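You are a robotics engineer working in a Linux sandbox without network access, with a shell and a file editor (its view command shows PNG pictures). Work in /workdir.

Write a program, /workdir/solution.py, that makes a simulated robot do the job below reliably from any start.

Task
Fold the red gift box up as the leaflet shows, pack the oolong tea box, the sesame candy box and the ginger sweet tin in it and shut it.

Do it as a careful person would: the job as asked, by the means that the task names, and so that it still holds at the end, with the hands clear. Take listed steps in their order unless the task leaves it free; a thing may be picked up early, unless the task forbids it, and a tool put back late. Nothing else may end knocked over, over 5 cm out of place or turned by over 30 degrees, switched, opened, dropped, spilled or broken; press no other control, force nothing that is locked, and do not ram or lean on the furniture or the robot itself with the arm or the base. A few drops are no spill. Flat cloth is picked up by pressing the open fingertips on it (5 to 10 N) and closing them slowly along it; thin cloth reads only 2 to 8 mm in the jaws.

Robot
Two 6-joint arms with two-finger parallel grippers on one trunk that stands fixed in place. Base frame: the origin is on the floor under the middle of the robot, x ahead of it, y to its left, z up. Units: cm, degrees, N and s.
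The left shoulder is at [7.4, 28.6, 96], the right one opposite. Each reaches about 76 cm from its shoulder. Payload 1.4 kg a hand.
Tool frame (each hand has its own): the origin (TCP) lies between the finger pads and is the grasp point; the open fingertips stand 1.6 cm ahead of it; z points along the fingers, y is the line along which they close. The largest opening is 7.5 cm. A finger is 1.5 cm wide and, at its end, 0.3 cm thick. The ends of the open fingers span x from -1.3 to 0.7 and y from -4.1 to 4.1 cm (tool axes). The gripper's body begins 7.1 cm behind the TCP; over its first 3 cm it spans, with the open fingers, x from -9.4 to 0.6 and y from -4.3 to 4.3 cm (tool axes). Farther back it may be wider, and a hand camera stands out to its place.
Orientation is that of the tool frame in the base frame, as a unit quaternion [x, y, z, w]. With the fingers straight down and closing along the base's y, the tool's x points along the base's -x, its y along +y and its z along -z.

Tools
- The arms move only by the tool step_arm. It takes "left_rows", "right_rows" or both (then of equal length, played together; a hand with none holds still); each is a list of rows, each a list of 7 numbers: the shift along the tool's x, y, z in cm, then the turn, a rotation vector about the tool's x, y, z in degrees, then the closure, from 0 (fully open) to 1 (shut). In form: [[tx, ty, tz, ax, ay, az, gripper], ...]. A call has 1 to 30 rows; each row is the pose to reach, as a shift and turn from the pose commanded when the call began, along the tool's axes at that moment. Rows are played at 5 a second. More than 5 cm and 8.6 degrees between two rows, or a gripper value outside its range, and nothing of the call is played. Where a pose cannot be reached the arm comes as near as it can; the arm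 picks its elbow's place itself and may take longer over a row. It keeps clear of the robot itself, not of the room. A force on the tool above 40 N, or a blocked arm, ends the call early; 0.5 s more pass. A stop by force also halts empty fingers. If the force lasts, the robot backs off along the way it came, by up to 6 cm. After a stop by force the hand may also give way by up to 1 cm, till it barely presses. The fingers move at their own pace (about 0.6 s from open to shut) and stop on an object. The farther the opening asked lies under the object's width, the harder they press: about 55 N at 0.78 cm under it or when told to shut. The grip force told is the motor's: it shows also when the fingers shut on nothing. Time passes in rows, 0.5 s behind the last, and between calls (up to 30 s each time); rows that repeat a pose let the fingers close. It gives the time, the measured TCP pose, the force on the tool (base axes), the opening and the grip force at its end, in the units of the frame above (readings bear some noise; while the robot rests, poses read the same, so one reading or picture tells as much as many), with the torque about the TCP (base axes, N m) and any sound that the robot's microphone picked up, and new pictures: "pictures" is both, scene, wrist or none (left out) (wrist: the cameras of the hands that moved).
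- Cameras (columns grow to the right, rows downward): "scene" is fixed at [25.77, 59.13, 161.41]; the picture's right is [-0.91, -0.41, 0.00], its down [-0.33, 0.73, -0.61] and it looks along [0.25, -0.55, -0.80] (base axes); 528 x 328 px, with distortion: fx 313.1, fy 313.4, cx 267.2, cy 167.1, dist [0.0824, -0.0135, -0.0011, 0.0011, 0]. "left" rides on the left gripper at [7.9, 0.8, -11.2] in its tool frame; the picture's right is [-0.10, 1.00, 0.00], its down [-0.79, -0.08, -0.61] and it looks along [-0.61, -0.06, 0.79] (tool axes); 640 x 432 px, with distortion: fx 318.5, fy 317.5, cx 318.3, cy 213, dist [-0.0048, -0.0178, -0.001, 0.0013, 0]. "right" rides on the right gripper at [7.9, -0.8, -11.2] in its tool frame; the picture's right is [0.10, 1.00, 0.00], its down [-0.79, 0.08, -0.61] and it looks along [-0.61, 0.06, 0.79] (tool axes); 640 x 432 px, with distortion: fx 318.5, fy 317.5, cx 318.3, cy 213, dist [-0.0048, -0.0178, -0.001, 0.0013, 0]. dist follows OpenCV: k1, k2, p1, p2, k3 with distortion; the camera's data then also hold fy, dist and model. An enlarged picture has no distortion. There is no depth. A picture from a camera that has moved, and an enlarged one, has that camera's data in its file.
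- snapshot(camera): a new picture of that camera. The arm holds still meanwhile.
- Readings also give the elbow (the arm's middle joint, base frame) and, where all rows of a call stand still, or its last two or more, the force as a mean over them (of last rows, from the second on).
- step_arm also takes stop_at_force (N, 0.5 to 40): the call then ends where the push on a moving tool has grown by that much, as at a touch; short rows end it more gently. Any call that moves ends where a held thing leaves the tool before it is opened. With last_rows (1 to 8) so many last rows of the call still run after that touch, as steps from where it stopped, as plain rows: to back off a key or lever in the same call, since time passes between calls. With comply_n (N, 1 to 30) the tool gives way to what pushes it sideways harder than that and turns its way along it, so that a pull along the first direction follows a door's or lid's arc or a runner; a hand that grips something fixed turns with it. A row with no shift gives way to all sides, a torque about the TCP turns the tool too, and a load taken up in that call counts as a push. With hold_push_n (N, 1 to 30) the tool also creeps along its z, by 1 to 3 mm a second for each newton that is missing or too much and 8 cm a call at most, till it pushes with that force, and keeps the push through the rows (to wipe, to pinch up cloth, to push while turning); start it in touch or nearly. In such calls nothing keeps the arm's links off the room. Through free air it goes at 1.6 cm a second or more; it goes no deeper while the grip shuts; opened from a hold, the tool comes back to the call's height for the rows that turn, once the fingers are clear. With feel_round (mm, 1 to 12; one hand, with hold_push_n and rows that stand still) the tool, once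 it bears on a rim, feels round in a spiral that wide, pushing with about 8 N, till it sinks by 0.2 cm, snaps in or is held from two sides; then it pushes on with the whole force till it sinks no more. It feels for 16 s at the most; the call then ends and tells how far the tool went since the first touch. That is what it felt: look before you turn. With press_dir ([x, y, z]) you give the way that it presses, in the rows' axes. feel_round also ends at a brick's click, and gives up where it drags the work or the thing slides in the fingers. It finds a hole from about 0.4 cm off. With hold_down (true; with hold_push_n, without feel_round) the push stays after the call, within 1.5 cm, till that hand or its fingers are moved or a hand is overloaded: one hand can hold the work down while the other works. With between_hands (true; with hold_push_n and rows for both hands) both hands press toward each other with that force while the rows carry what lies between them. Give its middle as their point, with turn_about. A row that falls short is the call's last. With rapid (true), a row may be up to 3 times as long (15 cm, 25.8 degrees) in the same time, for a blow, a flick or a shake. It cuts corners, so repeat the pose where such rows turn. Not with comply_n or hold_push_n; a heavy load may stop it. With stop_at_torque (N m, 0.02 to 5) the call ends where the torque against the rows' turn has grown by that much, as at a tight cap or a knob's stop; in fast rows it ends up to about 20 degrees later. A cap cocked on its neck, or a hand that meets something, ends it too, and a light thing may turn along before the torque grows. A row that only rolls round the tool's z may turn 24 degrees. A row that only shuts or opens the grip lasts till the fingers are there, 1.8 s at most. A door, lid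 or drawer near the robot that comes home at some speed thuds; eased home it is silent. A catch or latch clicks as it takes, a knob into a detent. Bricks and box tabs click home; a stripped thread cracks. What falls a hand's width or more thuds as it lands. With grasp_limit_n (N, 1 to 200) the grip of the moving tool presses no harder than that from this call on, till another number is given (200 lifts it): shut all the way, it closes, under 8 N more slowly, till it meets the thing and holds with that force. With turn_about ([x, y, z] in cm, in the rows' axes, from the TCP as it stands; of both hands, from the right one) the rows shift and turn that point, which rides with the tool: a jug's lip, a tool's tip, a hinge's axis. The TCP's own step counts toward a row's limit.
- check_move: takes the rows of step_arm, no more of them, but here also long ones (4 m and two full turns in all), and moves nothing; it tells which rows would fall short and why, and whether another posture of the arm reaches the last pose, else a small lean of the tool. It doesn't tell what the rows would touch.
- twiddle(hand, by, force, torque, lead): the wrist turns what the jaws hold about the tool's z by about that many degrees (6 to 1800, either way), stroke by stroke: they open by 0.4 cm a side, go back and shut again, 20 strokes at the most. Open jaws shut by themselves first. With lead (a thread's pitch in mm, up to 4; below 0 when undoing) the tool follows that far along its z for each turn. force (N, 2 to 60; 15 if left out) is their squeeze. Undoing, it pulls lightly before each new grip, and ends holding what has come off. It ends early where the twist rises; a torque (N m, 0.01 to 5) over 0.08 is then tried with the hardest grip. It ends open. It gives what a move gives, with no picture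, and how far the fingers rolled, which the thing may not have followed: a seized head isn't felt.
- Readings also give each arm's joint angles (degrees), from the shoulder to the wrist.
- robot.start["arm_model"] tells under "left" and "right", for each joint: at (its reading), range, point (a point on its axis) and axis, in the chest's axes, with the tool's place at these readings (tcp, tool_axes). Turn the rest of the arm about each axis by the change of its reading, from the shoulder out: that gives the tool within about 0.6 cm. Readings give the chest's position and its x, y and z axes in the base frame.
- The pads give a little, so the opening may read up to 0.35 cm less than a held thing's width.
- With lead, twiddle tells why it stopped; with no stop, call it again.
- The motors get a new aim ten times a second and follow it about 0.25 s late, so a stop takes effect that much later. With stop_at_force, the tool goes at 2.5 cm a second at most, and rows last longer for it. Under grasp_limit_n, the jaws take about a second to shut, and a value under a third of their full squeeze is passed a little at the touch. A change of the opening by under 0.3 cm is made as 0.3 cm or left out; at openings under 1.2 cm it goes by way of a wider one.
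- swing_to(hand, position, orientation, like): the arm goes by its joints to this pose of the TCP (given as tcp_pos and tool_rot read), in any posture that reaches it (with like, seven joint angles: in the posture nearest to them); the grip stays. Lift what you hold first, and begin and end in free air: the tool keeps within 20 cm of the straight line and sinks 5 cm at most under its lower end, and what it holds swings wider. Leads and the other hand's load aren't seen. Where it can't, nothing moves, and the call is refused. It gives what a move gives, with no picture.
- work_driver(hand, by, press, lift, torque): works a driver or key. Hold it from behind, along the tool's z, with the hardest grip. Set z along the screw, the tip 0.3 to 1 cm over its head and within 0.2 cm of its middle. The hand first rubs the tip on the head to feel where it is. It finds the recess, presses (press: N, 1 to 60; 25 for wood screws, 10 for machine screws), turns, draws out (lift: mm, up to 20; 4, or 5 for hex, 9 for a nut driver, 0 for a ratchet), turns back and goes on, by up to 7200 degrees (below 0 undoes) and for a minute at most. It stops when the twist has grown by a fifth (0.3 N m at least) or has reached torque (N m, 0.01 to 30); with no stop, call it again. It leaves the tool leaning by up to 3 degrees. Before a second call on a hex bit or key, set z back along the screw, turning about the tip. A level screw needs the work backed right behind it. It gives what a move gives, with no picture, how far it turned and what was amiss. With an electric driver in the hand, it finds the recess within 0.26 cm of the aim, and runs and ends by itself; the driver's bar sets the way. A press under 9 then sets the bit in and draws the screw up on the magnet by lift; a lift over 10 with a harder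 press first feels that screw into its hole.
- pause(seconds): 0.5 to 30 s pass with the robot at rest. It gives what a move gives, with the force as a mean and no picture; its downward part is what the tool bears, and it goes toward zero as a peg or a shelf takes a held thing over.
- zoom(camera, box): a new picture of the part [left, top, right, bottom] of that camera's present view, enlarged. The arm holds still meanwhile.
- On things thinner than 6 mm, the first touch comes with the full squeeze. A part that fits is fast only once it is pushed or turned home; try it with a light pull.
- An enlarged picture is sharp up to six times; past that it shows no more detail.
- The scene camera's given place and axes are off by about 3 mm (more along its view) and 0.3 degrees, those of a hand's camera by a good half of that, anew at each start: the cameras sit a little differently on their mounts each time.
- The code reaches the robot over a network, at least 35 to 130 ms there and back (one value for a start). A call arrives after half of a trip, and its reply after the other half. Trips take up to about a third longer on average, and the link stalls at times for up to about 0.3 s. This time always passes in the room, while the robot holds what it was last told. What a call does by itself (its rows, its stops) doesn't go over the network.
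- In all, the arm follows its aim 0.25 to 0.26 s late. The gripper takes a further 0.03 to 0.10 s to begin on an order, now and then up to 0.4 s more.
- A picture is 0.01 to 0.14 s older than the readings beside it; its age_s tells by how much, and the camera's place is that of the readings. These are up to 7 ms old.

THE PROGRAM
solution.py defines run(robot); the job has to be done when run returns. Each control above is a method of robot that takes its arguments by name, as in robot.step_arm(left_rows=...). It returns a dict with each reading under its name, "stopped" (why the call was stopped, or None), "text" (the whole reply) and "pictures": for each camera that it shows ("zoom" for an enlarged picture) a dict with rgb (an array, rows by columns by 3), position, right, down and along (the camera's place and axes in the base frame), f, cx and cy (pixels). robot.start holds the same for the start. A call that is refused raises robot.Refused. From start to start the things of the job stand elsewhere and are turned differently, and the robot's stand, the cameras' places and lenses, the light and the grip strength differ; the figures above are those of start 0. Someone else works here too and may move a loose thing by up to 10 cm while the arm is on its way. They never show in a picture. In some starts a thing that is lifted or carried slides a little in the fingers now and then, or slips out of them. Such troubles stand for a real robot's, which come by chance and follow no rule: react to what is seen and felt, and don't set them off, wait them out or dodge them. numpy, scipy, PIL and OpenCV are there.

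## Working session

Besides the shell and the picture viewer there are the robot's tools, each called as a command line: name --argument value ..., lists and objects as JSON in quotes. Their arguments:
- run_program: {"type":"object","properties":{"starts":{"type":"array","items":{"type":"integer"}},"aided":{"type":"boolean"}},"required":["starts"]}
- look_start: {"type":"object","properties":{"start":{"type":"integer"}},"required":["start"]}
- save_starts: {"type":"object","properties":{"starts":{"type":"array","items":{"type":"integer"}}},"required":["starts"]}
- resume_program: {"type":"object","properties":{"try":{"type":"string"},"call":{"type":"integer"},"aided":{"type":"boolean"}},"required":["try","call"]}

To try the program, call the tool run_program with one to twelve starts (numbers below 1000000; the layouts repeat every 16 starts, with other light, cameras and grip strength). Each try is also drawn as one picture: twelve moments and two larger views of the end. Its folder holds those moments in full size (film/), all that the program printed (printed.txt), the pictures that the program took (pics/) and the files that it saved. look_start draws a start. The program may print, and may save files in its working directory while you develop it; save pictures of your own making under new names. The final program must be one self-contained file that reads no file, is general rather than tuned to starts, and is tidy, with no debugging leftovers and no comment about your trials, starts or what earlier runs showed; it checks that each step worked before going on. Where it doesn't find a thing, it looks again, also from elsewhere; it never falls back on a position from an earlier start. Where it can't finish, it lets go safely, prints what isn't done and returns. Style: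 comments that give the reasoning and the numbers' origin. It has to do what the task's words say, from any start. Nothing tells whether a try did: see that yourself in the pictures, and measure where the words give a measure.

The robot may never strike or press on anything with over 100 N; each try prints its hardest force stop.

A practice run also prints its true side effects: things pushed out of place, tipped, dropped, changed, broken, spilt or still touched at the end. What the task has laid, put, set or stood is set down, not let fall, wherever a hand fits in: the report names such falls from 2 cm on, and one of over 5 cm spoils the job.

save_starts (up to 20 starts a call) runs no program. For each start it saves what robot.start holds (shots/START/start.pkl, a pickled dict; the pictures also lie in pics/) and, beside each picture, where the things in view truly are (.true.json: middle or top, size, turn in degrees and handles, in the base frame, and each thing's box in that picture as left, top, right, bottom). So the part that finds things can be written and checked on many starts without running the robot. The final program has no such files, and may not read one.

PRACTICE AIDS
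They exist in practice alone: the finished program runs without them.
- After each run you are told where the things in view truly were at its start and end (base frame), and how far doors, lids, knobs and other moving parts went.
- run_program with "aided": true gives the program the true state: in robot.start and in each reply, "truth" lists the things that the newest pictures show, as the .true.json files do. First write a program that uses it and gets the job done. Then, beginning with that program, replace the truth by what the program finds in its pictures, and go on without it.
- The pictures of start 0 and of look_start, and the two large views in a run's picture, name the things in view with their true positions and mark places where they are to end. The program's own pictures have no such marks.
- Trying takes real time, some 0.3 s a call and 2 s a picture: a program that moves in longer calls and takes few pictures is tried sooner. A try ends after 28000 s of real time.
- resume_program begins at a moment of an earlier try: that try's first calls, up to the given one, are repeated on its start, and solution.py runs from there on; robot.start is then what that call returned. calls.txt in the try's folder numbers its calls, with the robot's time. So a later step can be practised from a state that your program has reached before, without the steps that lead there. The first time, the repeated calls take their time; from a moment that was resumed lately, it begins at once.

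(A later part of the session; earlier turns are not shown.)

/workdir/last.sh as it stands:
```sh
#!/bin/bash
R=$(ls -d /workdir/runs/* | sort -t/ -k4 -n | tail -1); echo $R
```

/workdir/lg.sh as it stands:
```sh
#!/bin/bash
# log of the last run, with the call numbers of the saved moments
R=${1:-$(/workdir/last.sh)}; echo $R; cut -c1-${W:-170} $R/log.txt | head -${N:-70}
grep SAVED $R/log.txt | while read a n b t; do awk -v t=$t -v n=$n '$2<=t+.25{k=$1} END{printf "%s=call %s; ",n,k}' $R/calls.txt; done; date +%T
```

```bash
cd /workdir; N=120 ./lg.sh | grep -v "  reg"
```

```text
/workdir/runs/054_start15
resume 283.7 283.8
grip t 302.9 l tip [-5.81 -6.66  3.53] F [ 0.  1. -0.] w 0.24
   BOX held 314.4 [44.1, 22.3, 74.2] -88.0 0 Lbackear=-13 Lfrontear=-20 back=86 front=82 lid=11 ~Rbackear=-13 tuckflap=3 Rfrontear=-20
  ear 18 [15, 89] [14.4   5.69  3.45] [-1. -1.  0. -1.  0.  1.]
  ear 65 [40, 93] [13.29  3.83  3.8 ] [ 1. -1.  1.  0. -0. -0.]
  ear 110 [116, 83] [8.76 1.99 4.41] [-0. -1.  0.  1.  1. -0.]
  ear 141 [140, 77] [6.77 3.42 4.4 ] [ 0.  0.  0.  1.  0. -0.]
  ear 145 [143, 77] [6.51 3.61 4.54] [ 0.  0. -0.  1.  1. -0.]
right back ear [86, 77]
  ear 23 [23, 81] [14.51 -5.83  4.66] [-0.  1. -0.  1. -1. -0.]
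  ear 65 [64, 81] [12.4  -3.27  4.87] [-0.  1. -0.  1.  1. -0.]
  ear 110 [101, 81] [ 9.51 -2.79  4.73] [-0.  1. -0.  0.  1.  0.]
  ear 141 [135, 81] [ 7.14 -3.81  4.64] [-0.  1. -1. -1.  1. -0.]
  ear 150 [147, 81] [ 6.35 -4.35  4.52] [-0.  0. -0. -1.  1. -0.]
right front ear [88, 81]
   BOX released 421.9 [44.2, 22.5, 74.1] -87.0 0 Lbackear=-13 Lfrontear=-20 back=77 front=89 lid=11 ~Rbackear=86 tuckflap=3 Rfrontear=88
SAVED rears t 426.4
grip t 436.1 r tip [ 5.8  -6.48  3.6 ] F [ 0.  1. -0.] w 0.24
   BOX held 439.9 [46.8, 21.6, 74.2] -73.0 0 ~Lbackear=-13 Lfrontear=-20 back=77 front=83 lid=11 Rbackear=86 ~tuckflap=3 Rfrontear=88
  ear 18 [13, 88] [-14.48   6.23   3.27] [-0. -0.  0. -2. -0.  0.]
  ear 65 [46, 92] [-12.86   3.17   4.04] [-0. -0.  1. -1.  0.  0.]
  ear 110 [109, 80] [-8.99  2.54  5.07] [ 0. -0.  1. -1.  1.  0.]
  ear 141 [140, 72] [-6.63  3.81  5.01] [ 0.  0. -0. -0.  0. -0.]
  ear 145 [145, 71] [-6.4   4.31  5.16] [ 0.  1. -0.  0.  0. -0.]
left back ear [87, 71]
  ear 23 [18, 83] [-14.76  -5.89   4.5 ] [-0.  1. -0.  2.  0.  0.]
  ear 65 [64, 83] [-12.45  -3.24   4.83] [ 0.  1. -0.  1.  1.  0.]
  ear 110 [111, 83] [-9.15 -2.95  4.74] [ 0.  1. -1. -0.  1.  0.]
  ear 141 [142, 82] [-6.96 -3.81  4.53] [ 0. -0. -0. -1.  1. -0.]
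left front ear [86, 82]
   BOX released 548.0 [44.0, 21.9, 74.1] -89.0 0 Lbackear=87 Lfrontear=86 back=72 front=88 lid=11 Rbackear=86 tuckflap=3 Rfrontear=88
SAVED lears t 554.0
upright back 72 [76] [76] [76, 86]
SAVED upright t 581.1
pushed [0, 0, 0] [24.7  -1.8   0.26] [8. 1. 3.] [0. 0. 0. 0. 0. 0.]
30 [0, 15, 15] [23.96 -1.9   3.78] [5. 7. 2.] [-0.  -0.7  1.2 -0.7 -0.7  0.1]
45 [3, 18, 50] [19.95 -1.81  5.12] [0. 2. 1.] [ 0.8  2.4 -2.5  4.1  2.6  0.9]
58 [1, 17, 54] [19.97 -1.87  4.89] [ 6. -1.  0.] [ 0.8  2.2 -2.3  5.6  1.9  0.8]
set [0, 6, 29] [28.88 -2.11  4.64] [-1.  3. -1.] [0. 0. 0. 0. 0. 0.]
SAVED sidelift t 607.0
in [0, 6, 29] [88, 76, 88, 86] [23.51 -2.27  2.15] [-0.  0. -1.  0. -0. -0.] 0.0
rise [44, 16, 55] [88, 76, 88, 86] [13.54 -1.79 10.89] [ 0. -0. -0. -1. -0.  0.] 0.0
up [78, 16, 67] [88, 76, 88, 86] [ 6.43 -1.96 10.3 ] [0. 0. 0. 0. 1. 0.] 7.46
92 [80, 16, 91] [88, 76, 89, 87] [ 5.63 -1.92  7.82] [-0.  1.  0.  0.  1.  0.] 7.44
112 [88, 14, 93] [88, 77, 89, 100] [ 5.02 -1.78  7.18] [-0.  1.  1.  1.  0. -0.] 7.46
128 [90, 14, 95] [88, 78, 90, 105] [ 4.83 -1.77  6.73] [-1.  2.  2.  2.  1. -0.] 7.46
145 [90, 13, 98] [88, 78, 95, 103] [ 5.09 -1.85  6.3 ] [-2.  2.  2.  4.  2. -1.] 7.46
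SAVED rolled t 632.0
w 5.5 [90, 10, 104] [88, 79, 94, 100] [ 5.29 -1.73  5.99] [-2.  2.  2.  4.  3. -2.] 5.57
w 3.6 [90, 39, 125] [88, 82, 90, 90] [ 8.17 -1.53  2.5 ] [-1.  2.  2.  4.  2. -1.] 3.62
w 2.4 [90, 48, 123] [88, 82, 90, 90] [ 8.87 -1.72  2.12] [-0.  0.  2.  5.  0. -1.] 2.4
w 1.6 [90, 52, 123] [87, 82, 90, 90] [ 9.17 -2.17  2.47] [-0. -1.  1.  5.  0. -2.] 1.61
  STOP  stopped in row 1 (right hand): the held thing left the tool; the commanded pose is now the measured one
  STOP  stopped in row 5 (right hand): the held thing left the tool; the commanded pose is now the measured one
w 1.0 [90, 59, 120] [87, 82, 90, 90] [10.72 -2.93  2.7 ] [-0. -1.  0.  4.  1. -1.] 1.01
w 0.0 [90, 59, 121] [87, 82, 90, 90] [11.09 -2.81  3.08] [-0.  0. -1.  0.  1. -1.] 0.84
   BOX side 648.9 [43.3, 22.3, 74.1] -94.0 0 Lbackear=87 Lfrontear=69 back=82 front=87 ~lid=10 Router=52 Rbackear=86 ~tuckflap=3 Rfrontear=88 Rwalltop=32 Rinner=71
SAVED side t 648.9
rears=call 239; lears=call 302; upright=call 317; sidelift=call 339; rolled=call 368; side=call 389; 15:37:09
```

```bash
cd /workdir; ls; wc -l *.py
```

```text
__pycache__
all_scene.png
arm0.py
body.pkl
box.py
c1.py
coll.py
core.py
dump.py
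e1.py
e10.py
e11.py
e12.py
e13.py
e14.py
e15.py
e16.py
e17.py
e2.py
e3.py
e4.py
e5.py
e6.py
e7.py
e8.py
e9.py
f1.py
f2.py
f3.py
f4.py
fake.py
geo.py
kin.py
last.sh
lay.py
leaf_all.png
lg.sh
lib0.py
mk.sh
model0.py
mos.py
p1.py
p2.py
p3.py
p4.py
p5.py
p6.py
p7.py
p8.py
pics
pl.py
plan.py
probe1.pkl
probe2.pkl
rect.png
rect.py
runs
shots
solution.py
start0
t1.py
t2.py
t3.py
t4.py
top.py
v.png
vis.py
     1 arm0.py
    31 box.py
    14 c1.py
    43 coll.py
   255 core.py
     7 dump.py
    17 e1.py
     4 e10.py
     5 e11.py
     3 e12.py
     6 e13.py
     3 e14.py
     8 e15.py
     2 e16.py
     6 e17.py
    15 e2.py
    17 e3.py
    22 e4.py
    27 e5.py
    37 e6.py
    28 e7.py
    24 e8.py
    39 e9.py
    28 f1.py
    48 f2.py
    47 f3.py
    43 f4.py
    41 fake.py
    18 geo.py
    43 kin.py
    11 lay.py
   188 lib0.py
    12 model0.py
     9 mos.py
     7 p1.py
    10 p2.py
    12 p3.py
    17 p4.py
     7 p5.py
    13 p6.py
     7 p7.py
    11 p8.py
    47 pl.py
    44 plan.py
    20 rect.py
   573 solution.py
    37 t1.py
     9 t2.py
     9 t3.py
    19 t4.py
    16 top.py
   145 vis.py
  2105 total
```

```bash
cd /workdir; cat core.py
```

```text
import numpy as np,pickle,cv2
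from scipy.spatial.transform import Rotation as Rot
np.set_printoptions(precision=2,suppress=True,linewidth=200)
LOG=open('log.txt','w')
def log(*a): print(*a,file=LOG,flush=True)
def rot(axis,deg):
    x,y,z=np.asarray(axis,float)/np.linalg.norm(axis);t=np.radians(deg);K=np.array([[0,-z,y],[z,0,-x],[-y,x,0]])
    return np.eye(3)+np.sin(t)*K+(1-np.cos(t))*K@K
def rv(R): return np.degrees(Rot.from_matrix(R).as_rotvec())
def vr(v): return rot(v,np.linalg.norm(v)) if np.any(v) else np.eye(3)
def sin(a):return np.sin(np.radians(a))
def cos(a):return np.cos(np.radians(a))
def V(*a):return np.array(a,float)
RX,RY,RZ=(lambda a:rot((1,0,0),a)),(lambda a:rot((0,1,0),a)),(lambda a:rot((0,0,1),a))
DOWN=np.diag([-1.,1,-1])
def ori(az,tilt,xaz):return rot((sin(az),-cos(az),0),tilt)@RZ(xaz-180)@DOWN
def fing(R,d,g=0):return V(0,-np.sign(R[:,1]@d)*(3.75*(1-g)+.05),1.6)
TIP=V(0,0,1.6);KP=V(80,80,80,10,10,10);SIDES={'left':1,'right':-1};OTHER={'left':'right','right':'left'}
class Arm:
    J=[0,1,3,4,5,6]
    def __init__(s,start,h):
        m=start.get('arm_model',ARM0)[h]; c=np.array(start['chest position']);s.side=SIDES[h]
        s.at=np.array(m['at'])[s.J]; s.rng=np.array(m['range'])[s.J]
        s.pt=np.array(m['point'])[s.J]+c; s.ax=np.array(m['axis'])[s.J]
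        s.tcp=np.array(m['tcp'])+c; s.R0=Rot.from_matrix(np.array(m['tool_axes']).T).as_matrix()
    def fk(s,q,full=False):
        R=np.eye(3);t=np.zeros(3);P=[];A=[]
        for i in range(6):
            P.append(R@s.pt[i]+t);A.append(R@s.ax[i])
            Ri=rot(s.ax[i],q[i]-s.at[i]); t=t+R@(s.pt[i]-Ri@s.pt[i]); R=R@Ri
        p=R@s.tcp+t
        return (p,R@s.R0,np.array(P),np.array(A)) if full else (p,R@s.R0)
    def ik(s,p,R,q0,it=40):
        q=np.array(q0,float)
        for _ in range(it):
            pp,RR,P,A=s.fk(q,True)
            e=np.r_[p-pp,20*Rot.from_matrix(R@RR.T).as_rotvec()]
            if np.abs(e).max()<1e-2:break
            Jm=np.r_[np.cross(A,pp-P).T,20*A.T]
            d=np.degrees(Jm.T@np.linalg.solve(Jm@Jm.T+1.0*np.eye(6),e))
            q=np.clip(q+d*min(1,25/np.abs(d).max()),s.rng[:,0],s.rng[:,1])
        return q,np.linalg.norm(e)
    def solve(s,p,R):
        w=p+R@[-4.4,0,-16.6];az=np.degrees(np.arctan2(w[1]-s.pt[0][1],w[0]-s.pt[0][0]))*s.ax[0][2];best=None
        for j7 in(0,80,-80):
            q,e=s.ik(p,R,[az,30,80,50,90,j7],25)
            if best is None or e<best[1]:best=(q,e)
            if e<.03:break
        return best
    def spheres(s,q,g):
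        p,R,P,A=s.fk(q,True);w=3.75*(1-g);H=[]
        for k in(1,-1):
            H+=[(.1,k*(w+.2),1.2,.45),(-.2,k*(w+.4),0,.8),(0,k*(w+.7),-1.8,1),(-2,k*(w+.5),-1.8,1),(0,k*(w+1.1),-4,1.2),(-2.5,k*(w+1),-4,1.2),(-5.3,k*(w+1),-4.2,1.2),(-8.2,k*(w+1),-4.9,1.1),(-8.2,k*(w+1),-7,1.1),(0,k*(w+1),-6,1.1)]
        H+=[(x,y,-6.8,1.5) for x in(-8,-4.2,-.3) for y in(-2.8,0,2.8)]+[(-4.4,0,z,3) for z in(-10,-13,-16,-18.5)]
        H=np.array(H+[(8,.8*s.side,-12.3,1.8),(5,.5*s.side,-12.5,.7),(3,.3*s.side,-12.5,.7),(1,0,-12.5,.7)]);C=[np.c_[H[:,:3]@R.T+p,H[:,3]]]
        j6=p+R@[-4.4,0,-16.6];o=A[4]*np.sign((P[4]-j6)@A[4])
        C.append([[*(j6+o*k),3.1] for k in(5.5,7.8)])
        C.append([[*(P[3]+A[3]*k),3.2] for k in(-1.5,1.5)])
        up=np.cross(A[3],P[3]-P[2]);up*=np.sign(up[2])/np.linalg.norm(up)
        C.append([[*(P[2]+(P[3]-P[2])*t+up*4*(1-t)),3.3] for t in np.linspace(0,.85,7)])
        C.append([[*(P[1]+(P[2]-P[1])*t),3.5] for t in np.linspace(.3,1,6)])
        return np.vstack(C)
def gap(S,T):return (np.linalg.norm(S[:,None,:3]-T[None,:,:3],axis=2)-S[:,None,3]-T[None,:,3]).min()
def bodygap(S):
    S=S[:-6]
    return min((np.sqrt(np.maximum(S[:,0]-a,0)**2+np.maximum(z0-S[:,2],S[:,2]-z1)**2+np.maximum(np.abs(S[:,1])-w,0)**2)-S[:,3]).min() for a,z0,z1,w in((20.14,88.73,86.76,45.49),(24.64,85.34,82.81,48.4)))
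def panel_gap(F,S,skip=()):
    best=(9,'')
    for k,(R,t) in F.items():
        if k in skip or (abs(R[2,2])>.995 and t[2]<74.5):continue
        P=POLY[k];L=(S[:,:3]-t)@R;E=np.roll(P,-1,0)-P;D=L[:,None,:2]-P
        u=np.clip((D*E).sum(2)/(E*E).sum(1),0,1);d=np.linalg.norm(D-u[...,None]*E,axis=2).min(1)
        inside=(E[:,0]*D[...,1]-E[:,1]*D[...,0]>=0).all(1);d=np.hypot(np.where(inside,0,d),L[:,2])-.15-S[:,3]
        if d.min()<best[0]:best=(d.min(),'%s/%d'%(k,d.argmin()))
    return best
class Goal:
    """where the TCP truly is to be, the closure, and the force with which the fingertip is to press"""
    def __init__(s,p,R,g=None,F=None,raw=False):s.p,s.R,s.g,s.F,s.raw=np.array(p,float),R,g,F,raw
class Bot:
    def __init__(s,robot):
        s.rb=robot; s.r=robot.start; s.cmd={};s.g={};s.last={};s.truth={};s.dq={h:np.zeros(6) for h in SIDES};s.trim={h:np.zeros(6) for h in SIDES};s.box=Box([0,0,0]);s.dry=type(robot).__name__=='Fake';s.tray=None
        for h in SIDES:s.cmd[h]=s.read(h); s.g[h]=float(np.clip(1-s.r[h+'_width']/7.5,0,1))
        s.note(s.r); s.arm={h:Arm(s.r,h) for h in SIDES}; s.scene=s.r['pictures'].get('scene');s.db=[]
        if s.dry:robot.bot=s
    def q(s,h): return np.array(s.r[h+'_joint angles'])[Arm.J]
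    def note(s,r):
        for t in r.get('truth',[]) or []:s.truth[t['name'].replace('red gift box ','')]=dict(t,t=s.r['t'])
    def sync(s):
        if s.dry and getattr(s,'synced',0):return s.box
        s.synced=1
        if 'sesame candy box' in s.truth and s.truth['sesame candy box']['centre'][2]>75.25:t=s.truth['sesame candy box'];s.tray=V(*t['centre'][:2],t['yaw'])
        b=s.truth['red gift box'];s.box=Box([*b['centre'][:2],b['yaw']],{k:s.truth[k]['now'] for k in HINGES if k in s.truth});return s.box
    def read(s,h): return np.array(s.r[h+'_tcp_pos']),Rot.from_quat(s.r[h+'_tool_rot']).as_matrix()
    def pose(s,h):
        if s.dry and h in s.last:return s.last[h].p,s.last[h].R
        p,R=s.read(h);e=s.jac(h)@s.dq[h];return p+e[:3],vr(e[3:])@R
    def jac(s,h):
        p,R,P,A=s.arm[h].fk(s.q(h),True);return np.r_[np.cross(A,p-P).T*np.pi/180,A.T]
    def tip(s,h,off=TIP):
        p,R=s.pose(h);return s.box.R.T@(p+R@off-s.box.c)
    def force(s,h): return s.box.R.T@s.r[h+'_force']
    def at(s,tip,R,g=None,off=TIP,F=None):
        B=s.box.R;return Goal(s.box.c+B@(np.array(tip,float)-R@off),B@R,g,None if F is None else B@np.array(F,float))
    def aim(s,h,w):
        if w.raw:return w.p,w.R
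        a=s.arm[h];q,e=a.ik(w.p,w.R,s.q(h),12)
        if e>.1:q=a.solve(w.p,w.R)[0]
        p1,R1,P,A=a.fk(q,True);q=q-s.dq[h]+s.trim[h]
        if w.F is not None:q=q+np.degrees(np.cross(A,p1+R1@TIP-P)@w.F/100/KP)
        p2,R2=a.fk(q)
        return w.p+p2-p1,R2@R1.T@w.R
    def rows(s,h,goals,v,w):
        p,R=s.cmd[h];g=s.g[h];out=[]
        for goal in goals:
            s.last[h]=goal;p1,R1=s.aim(h,goal);g=g if goal.g is None else goal.g
            d=rv(R.T@R1);n=max(1,int(np.ceil(max(np.linalg.norm(p1-p)/v,np.linalg.norm(d)/w))))
            out+=[(p+(p1-p)*i/n,R@vr(d*i/n),g) for i in range(1,n+1)];p,R=p1,R1
        return out
    def go(s,left=None,right=None,v=3.,w=8.,tag='',**kw):
        P={h:s.rows(h,x,v,w) for h,x in(('left',left),('right',right)) if x is not None}
        for h in P:
            q=s.q(h);told=0;a=s.arm[h]
            for i,(p,R,g) in enumerate(P[h]):
                q,e=a.ik(p,R,q)
                if e>.1:
                    told or e<.6 or log('  UNREACH',tag,h,i,p,'e',round(e,2),q.round(0));told=1;P[h][i]=(*a.fk(np.clip(q,a.rng[:,0]+1,a.rng[:,1]-1)),g)
            p0,R0=s.cmd[h];out=[]
            for p,R,g in P[h]:
                d=rv(R0.T@R);n=int(max(np.linalg.norm(p-p0)/4.9,np.linalg.norm(d)/8.5))+1
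                out+=[(p0+(p-p0)*i/n,R0@vr(d*i/n),g) for i in range(1,n+1)];p0,R0=p,R
            P[h]=out
        n=max(len(x) for x in P.values())
        for h in P:P[h]+=[P[h][-1]]*(n-len(P[h]))
        pic=kw.pop('pictures',None)
        for k in range(0,n,30):
            a=dict(kw)
            for h in P:
                p0,R0=s.cmd[h]
                a[h+'_rows']=[[*map(float,R0.T@(p-p0)),*map(float,rv(R0.T@R)),float(g)] for p,R,g in P[h][k:k+30]]
            if pic and k+30>=n:a['pictures']=pic
            s.r=s.rb.step_arm(**a);s.note(s.r)
            for h in P:
                p,R,g=P[h][k:k+30][-1];s.cmd[h]=(p,R);s.g[h]=g
            if s.r['stopped']:
                log('  STOP',tag,s.r['stopped'])
                for h in P:s.cmd[h]=s.read(h)
                if 'limit' in s.r['stopped']:s.snap('scene');s.ang();raise SystemExit
                break
        for h in P if tag else ():log(tag,'t',s.r['t'],h[0],'tip',s.tip(h),'F',s.force(h).round(0),'w',s.r[h+'_width'])
        extra=[l[:200] for l in s.r['text'].split('\n') if l and not l.startswith(('stops so far','left_','right_','chest','t:','left joints','right joints','stopped'))]
        if extra: log('   ',s.r['t'],extra)
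        if 'out of reach' in s.r['text']:
            for h in P:s.cmd[h]=s.read(h)
        return s.r
    def do(s,h,*goals,**kw):return s.go(**{h:list(goals)},**kw)
    def track(s,h,*goals,gain=.7,along=None,**kw):
        for w in goals:
            s.do(h,w,**kw);p,R=s.pose(h);e=np.r_[w.p-p,rv(w.R@R.T)];J=s.jac(h)
            if along is not None:
                n=w.F/np.linalg.norm(w.F) if along is True else s.box.R@along;e[:3]-=n*(n@(w.p+w.R@TIP-p-R@TIP))
            W=np.diag([1,1,1,.35,.35,.35]);J=W@J;lim=V(2.5,2.5,2.5,9,9,5)
            s.trim[h]=np.clip(s.trim[h]+gain*J.T@np.linalg.solve(J@J.T+.002*np.eye(6),W@e),-lim,lim)
    def relax(s,h):s.trim[h]=np.zeros(6)
    def path(s,h,goal):
        s.relax(h)
        a=s.arm[h];q0=a.ik(*s.cmd[h],s.q(h))[0];q1,e=a.solve(*s.aim(h,goal))
        if e>.1: log('  FLY UNREACH',h,e,q1.round(0));q1=np.clip(q1,a.rng[:,0]+1,a.rng[:,1]-1)
        n=int(np.abs(q1-q0).max()/5)+1
        return [Goal(*a.fk(q0+(q1-q0)*i/n),goal.g,raw=True) for i in range(1,n+1)]
    def room(s,h,q,g,other):
        S=s.arm[h].spheres(q,g);low=S[:,2]-S[:,3]-74.3
        if s.tray is not None:
            d=np.maximum(np.abs((S[:,:2]-s.tray[:2])@RZ(s.tray[2])[:2,:2])-[8,12],0);low=np.minimum(low,np.hypot(np.linalg.norm(d,axis=1),np.maximum(S[:,2]-77,0))-S[:,3])
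        return min(panel_gap(s.panels,S)[0],gap(S,other)-.5,bodygap(S)+1.5,low.min())
    def travel(s,h,goal,want=2.5):
        s.relax(h);s.sync();a=s.arm[h];o=OTHER[h];g=s.g[h] if goal.g is None else goal.g;s.panels=s.box.frames()
        other=np.vstack([s.arm[o].spheres(q,s.g[o]) for q in(s.q(o),s.arm[o].ik(*s.cmd[o],s.q(o))[0])])
        q0=a.ik(*s.cmd[h],s.q(h))[0];q1,e=a.solve(*s.aim(h,goal));lo,hi=a.rng[:,0]+1,a.rng[:,1]-1
        if e>.1:log('  FLY UNREACH',h,e,q1.round(0));q1=np.clip(q1,lo,hi)
        ends=[(a.fk(q)[0],s.room(h,q+s.dq[h],g,other)) for q in(q0,q1)]
        def dense(Q):return [u+(v-u)*t for u,v in zip(Q,Q[1:]) for n in[int(np.abs(v-u).max()/4)+1] for t in np.arange(1,n+1)/n]
        def score(Q,floor):
            worst=0;Q=dense(Q)
            for q in Q[::5]+Q:
                need=min([want]+[c-.3+.2*np.linalg.norm(a.fk(q)[0]-p) for p,c in ends]);worst=min(worst,s.room(h,q+s.dq[h],g,other)-need)
                if worst<floor:break
            return worst
        def raised(q,dz,back):p,R=a.fk(q);return np.clip(a.ik(p+[0,0,dz]-back*R[:,2],R,q,8)[0],lo,hi)
        routes=[[]]+[[raised(q0,dz,k),raised(q1,dz,k)] for dz,k in((5,0),(0,5),(12,0),(8,6),(22,0),(32,0))];rng=np.random.default_rng(0);best=(-99,None)
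        for i in range(250):
            via=routes[i] if i<len(routes) else [np.clip(q+rng.normal(size=6)*rng.choice([4,10,20]),lo,hi) for q in(best[1] if i%2 and best[1] else routes[1+i//2%6])]
            v=score([q0,*via,q1],best[0])
            if v>best[0]:best=(v,via)
            if v>=0:break
        if i>6 or best[0]<0:log('  travel',h,i,round(best[0],1),[round(c,1) for p,c in ends])
        r=s.go(**{h:[Goal(*a.fk(q),goal.g,raw=True) for q in dense([q0,*best[1],q1])]});s.last[h]=goal;return r
    def fly(s,**goals):
        for h,w in goals.items():s.travel(h,w)
    def fly2(s,**goals):return s.go(**{h:s.path(h,w) for h,w in goals.items()})
    def park(s,*hands,z=96):s.fly(**{h:Goal([32,38 if h=='left' else -30,z],DOWN) for h in hands})
    def wait(s,t):
        while t>0:s.r=s.rb.pause(seconds=min(t,30));t-=30
    def snap(s,cam):
        r=s.rb.snapshot(camera=cam);s.note(r);return r['pictures'][cam]
    def look(s,h,pic=None,show=None,tag=''):
        pic=pic or s.snap(h);box=s.sync()
        if s.dry:return
        J=s.jac(h);v=View(pic,s.read(h)[0],J@s.dq[h],(.5,1.5));refine(box,[v],reaches=(36,24,16,10,6,4,3,3))
        if tag or v.hits<50:log('  reg',tag,h[0],v.hits,'/',len(v.info[0]),(v.err-v.err0).round(1),'sd',v.sd[:3])
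        s.db.append(dict(pic=pic,h=h,r={k:x for k,x in s.r.items() if k not in('pictures','truth')},truth=dict(s.truth),tag=tag))
        if v.hits>30:s.dq[h]=s.dq[h]+J.T@np.linalg.solve(J@J.T+np.diag([.003]*3+[.03]*3),v.err-v.err0)
        if show:cv2.imwrite(show+'.png',overlay(box,v)[...,::-1])
    def zoom(s,P,half):
        c=s.scene=s.scene or s.snap('scene');P=s.box.c+s.box.R@np.array(P,float);u,v=project(c,P);k=c['f']*half/((P-c['position'])@c['along'])
        r=s.rb.zoom(camera='scene',box=[max(0,int(u-k*1.6)),max(0,int(v-k)),min(528,int(u+k*1.6)),min(328,int(v+k))]);s.note(r)
        return r['pictures']['zoom']
    def A(s,*k):return [round(s.box.ang[x] if s.dry else s.truth[x]['now']) for x in k]
    def guess(s,d):
        if s.dry:s.box.ang.update(d)
    def ang(s,tag=''):
        b=s.truth['red gift box'];t=s.r['t']
        log('   BOX',tag,t,b['centre'],b['yaw'],b.get('tilt'),' '.join('%s%s=%.0f'%('' if x['t']>=t-.6 else '~',k.replace('left ','L').replace('right ','R').replace(' wall','').replace(' ',''),x['now']) for k,x in s.truth.items() if 'now' in x and abs(x['now'])>1.5))
    def save(s,name):
        pickle.dump((s.r['t'],s.cmd,s.g,s.truth,s.dq),open(name+'.pkl','wb'));log('SAVED',name,'t',s.r['t'])
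    def dump(s):pickle.dump(s.db,open('db.pkl','wb'))
def load(robot,path):
    b=Bot(robot);t,b.cmd,b.g,tr,b.dq=pickle.load(open('/workdir/runs/'+path+'.pkl','rb'));b.truth={**tr,**b.truth};b.sync();log('resume',t,b.r['t']);return b
BASE={'left':V(6,30),'right':V(6,-30)}
def natural(h,xy):
    d=xy-BASE[h];az=np.degrees(np.arctan2(d[1],d[0]));return ori(az,np.clip((np.linalg.norm(d)-36)*1.4,0,35),az+180)
def drag(b,goal,edge=20,N=6,mu=.45,G=None):
    if G is None:G=np.array([(x,y) for x in np.arange(-22,22.1,2) for y in np.arange(-11,30,2) if (abs(y)<4.5 and not 8<abs(x)<11) or (abs(x)<8.5) or (abs(x)<14.5 and (8<abs(y)<12 or 18<y<22))])
    if b.dry:b.sync().pose[:]=goal;return
    for it in range(8):
        b.snap('scene');p0=b.sync().pose.copy();d=np.array(goal)-p0;log('drag',p0)
        if np.abs(d[:2]).max()<1 and abs(d[2])<3:return
        for f in(1,.7,.5,.35,.2):
            path=[p0+d*f*t for t in np.linspace(0,1,max(2,int(max(abs(d[2])*f/5,np.hypot(*d[:2])*f/2))+1))]
            W=np.array([G@RZ(p[2])[:2,:2].T+p[:2] for p in path])
            r={h:np.linalg.norm(W-BASE[h],axis=2).max(0) for h in BASE};ok=W[...,0].min(0)>max(28,edge+2)
            sep=(W[:,:,None,1]-W[:,None,:,1]).min(0)
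            cost=np.maximum(r['left']-42,0)[:,None]+np.maximum(r['right']-42,0)[None]+np.maximum(26-sep,0)+.02*np.abs(G).sum(1)[:,None]+.02*np.abs(G).sum(1)[None]
            cost[~((ok&(r['left']<55))[:,None]&(ok&(r['right']<57))[None]&(sep>17))]=1e9
            i,j=np.unravel_index(cost.argmin(),cost.shape)
            if cost[i,j]<1e8:break
        else:log('no stroke');return
        T={'left':W[:,i],'right':W[:,j]}
        def wp(h,xy,z,F=None):
            R=natural(h,xy);return Goal(V(*xy,74.3+z)-R@TIP,R,1,F)
        b.fly2(**{h:wp(h,T[h][0],4) for h in T})
        b.go(**{h:[wp(h,T[h][0],.2),wp(h,T[h][0],.2,V(0,0,-N))] for h in T},v=1.5)
        def F(h,k):
            v=T[h][k]-T[h][k-1];return V(*(v/max(np.linalg.norm(v),.3)*mu*N),-N)
        b.go(**{h:[wp(h,T[h][k],.2,F(h,k)) for k in range(1,len(path))] for h in T},v=4)
        b.go(**{h:[wp(h,T[h][-1],.2,V(0,0,-N/2)),wp(h,T[h][-1],1),wp(h,T[h][-1],8)] for h in T},v=3)
```

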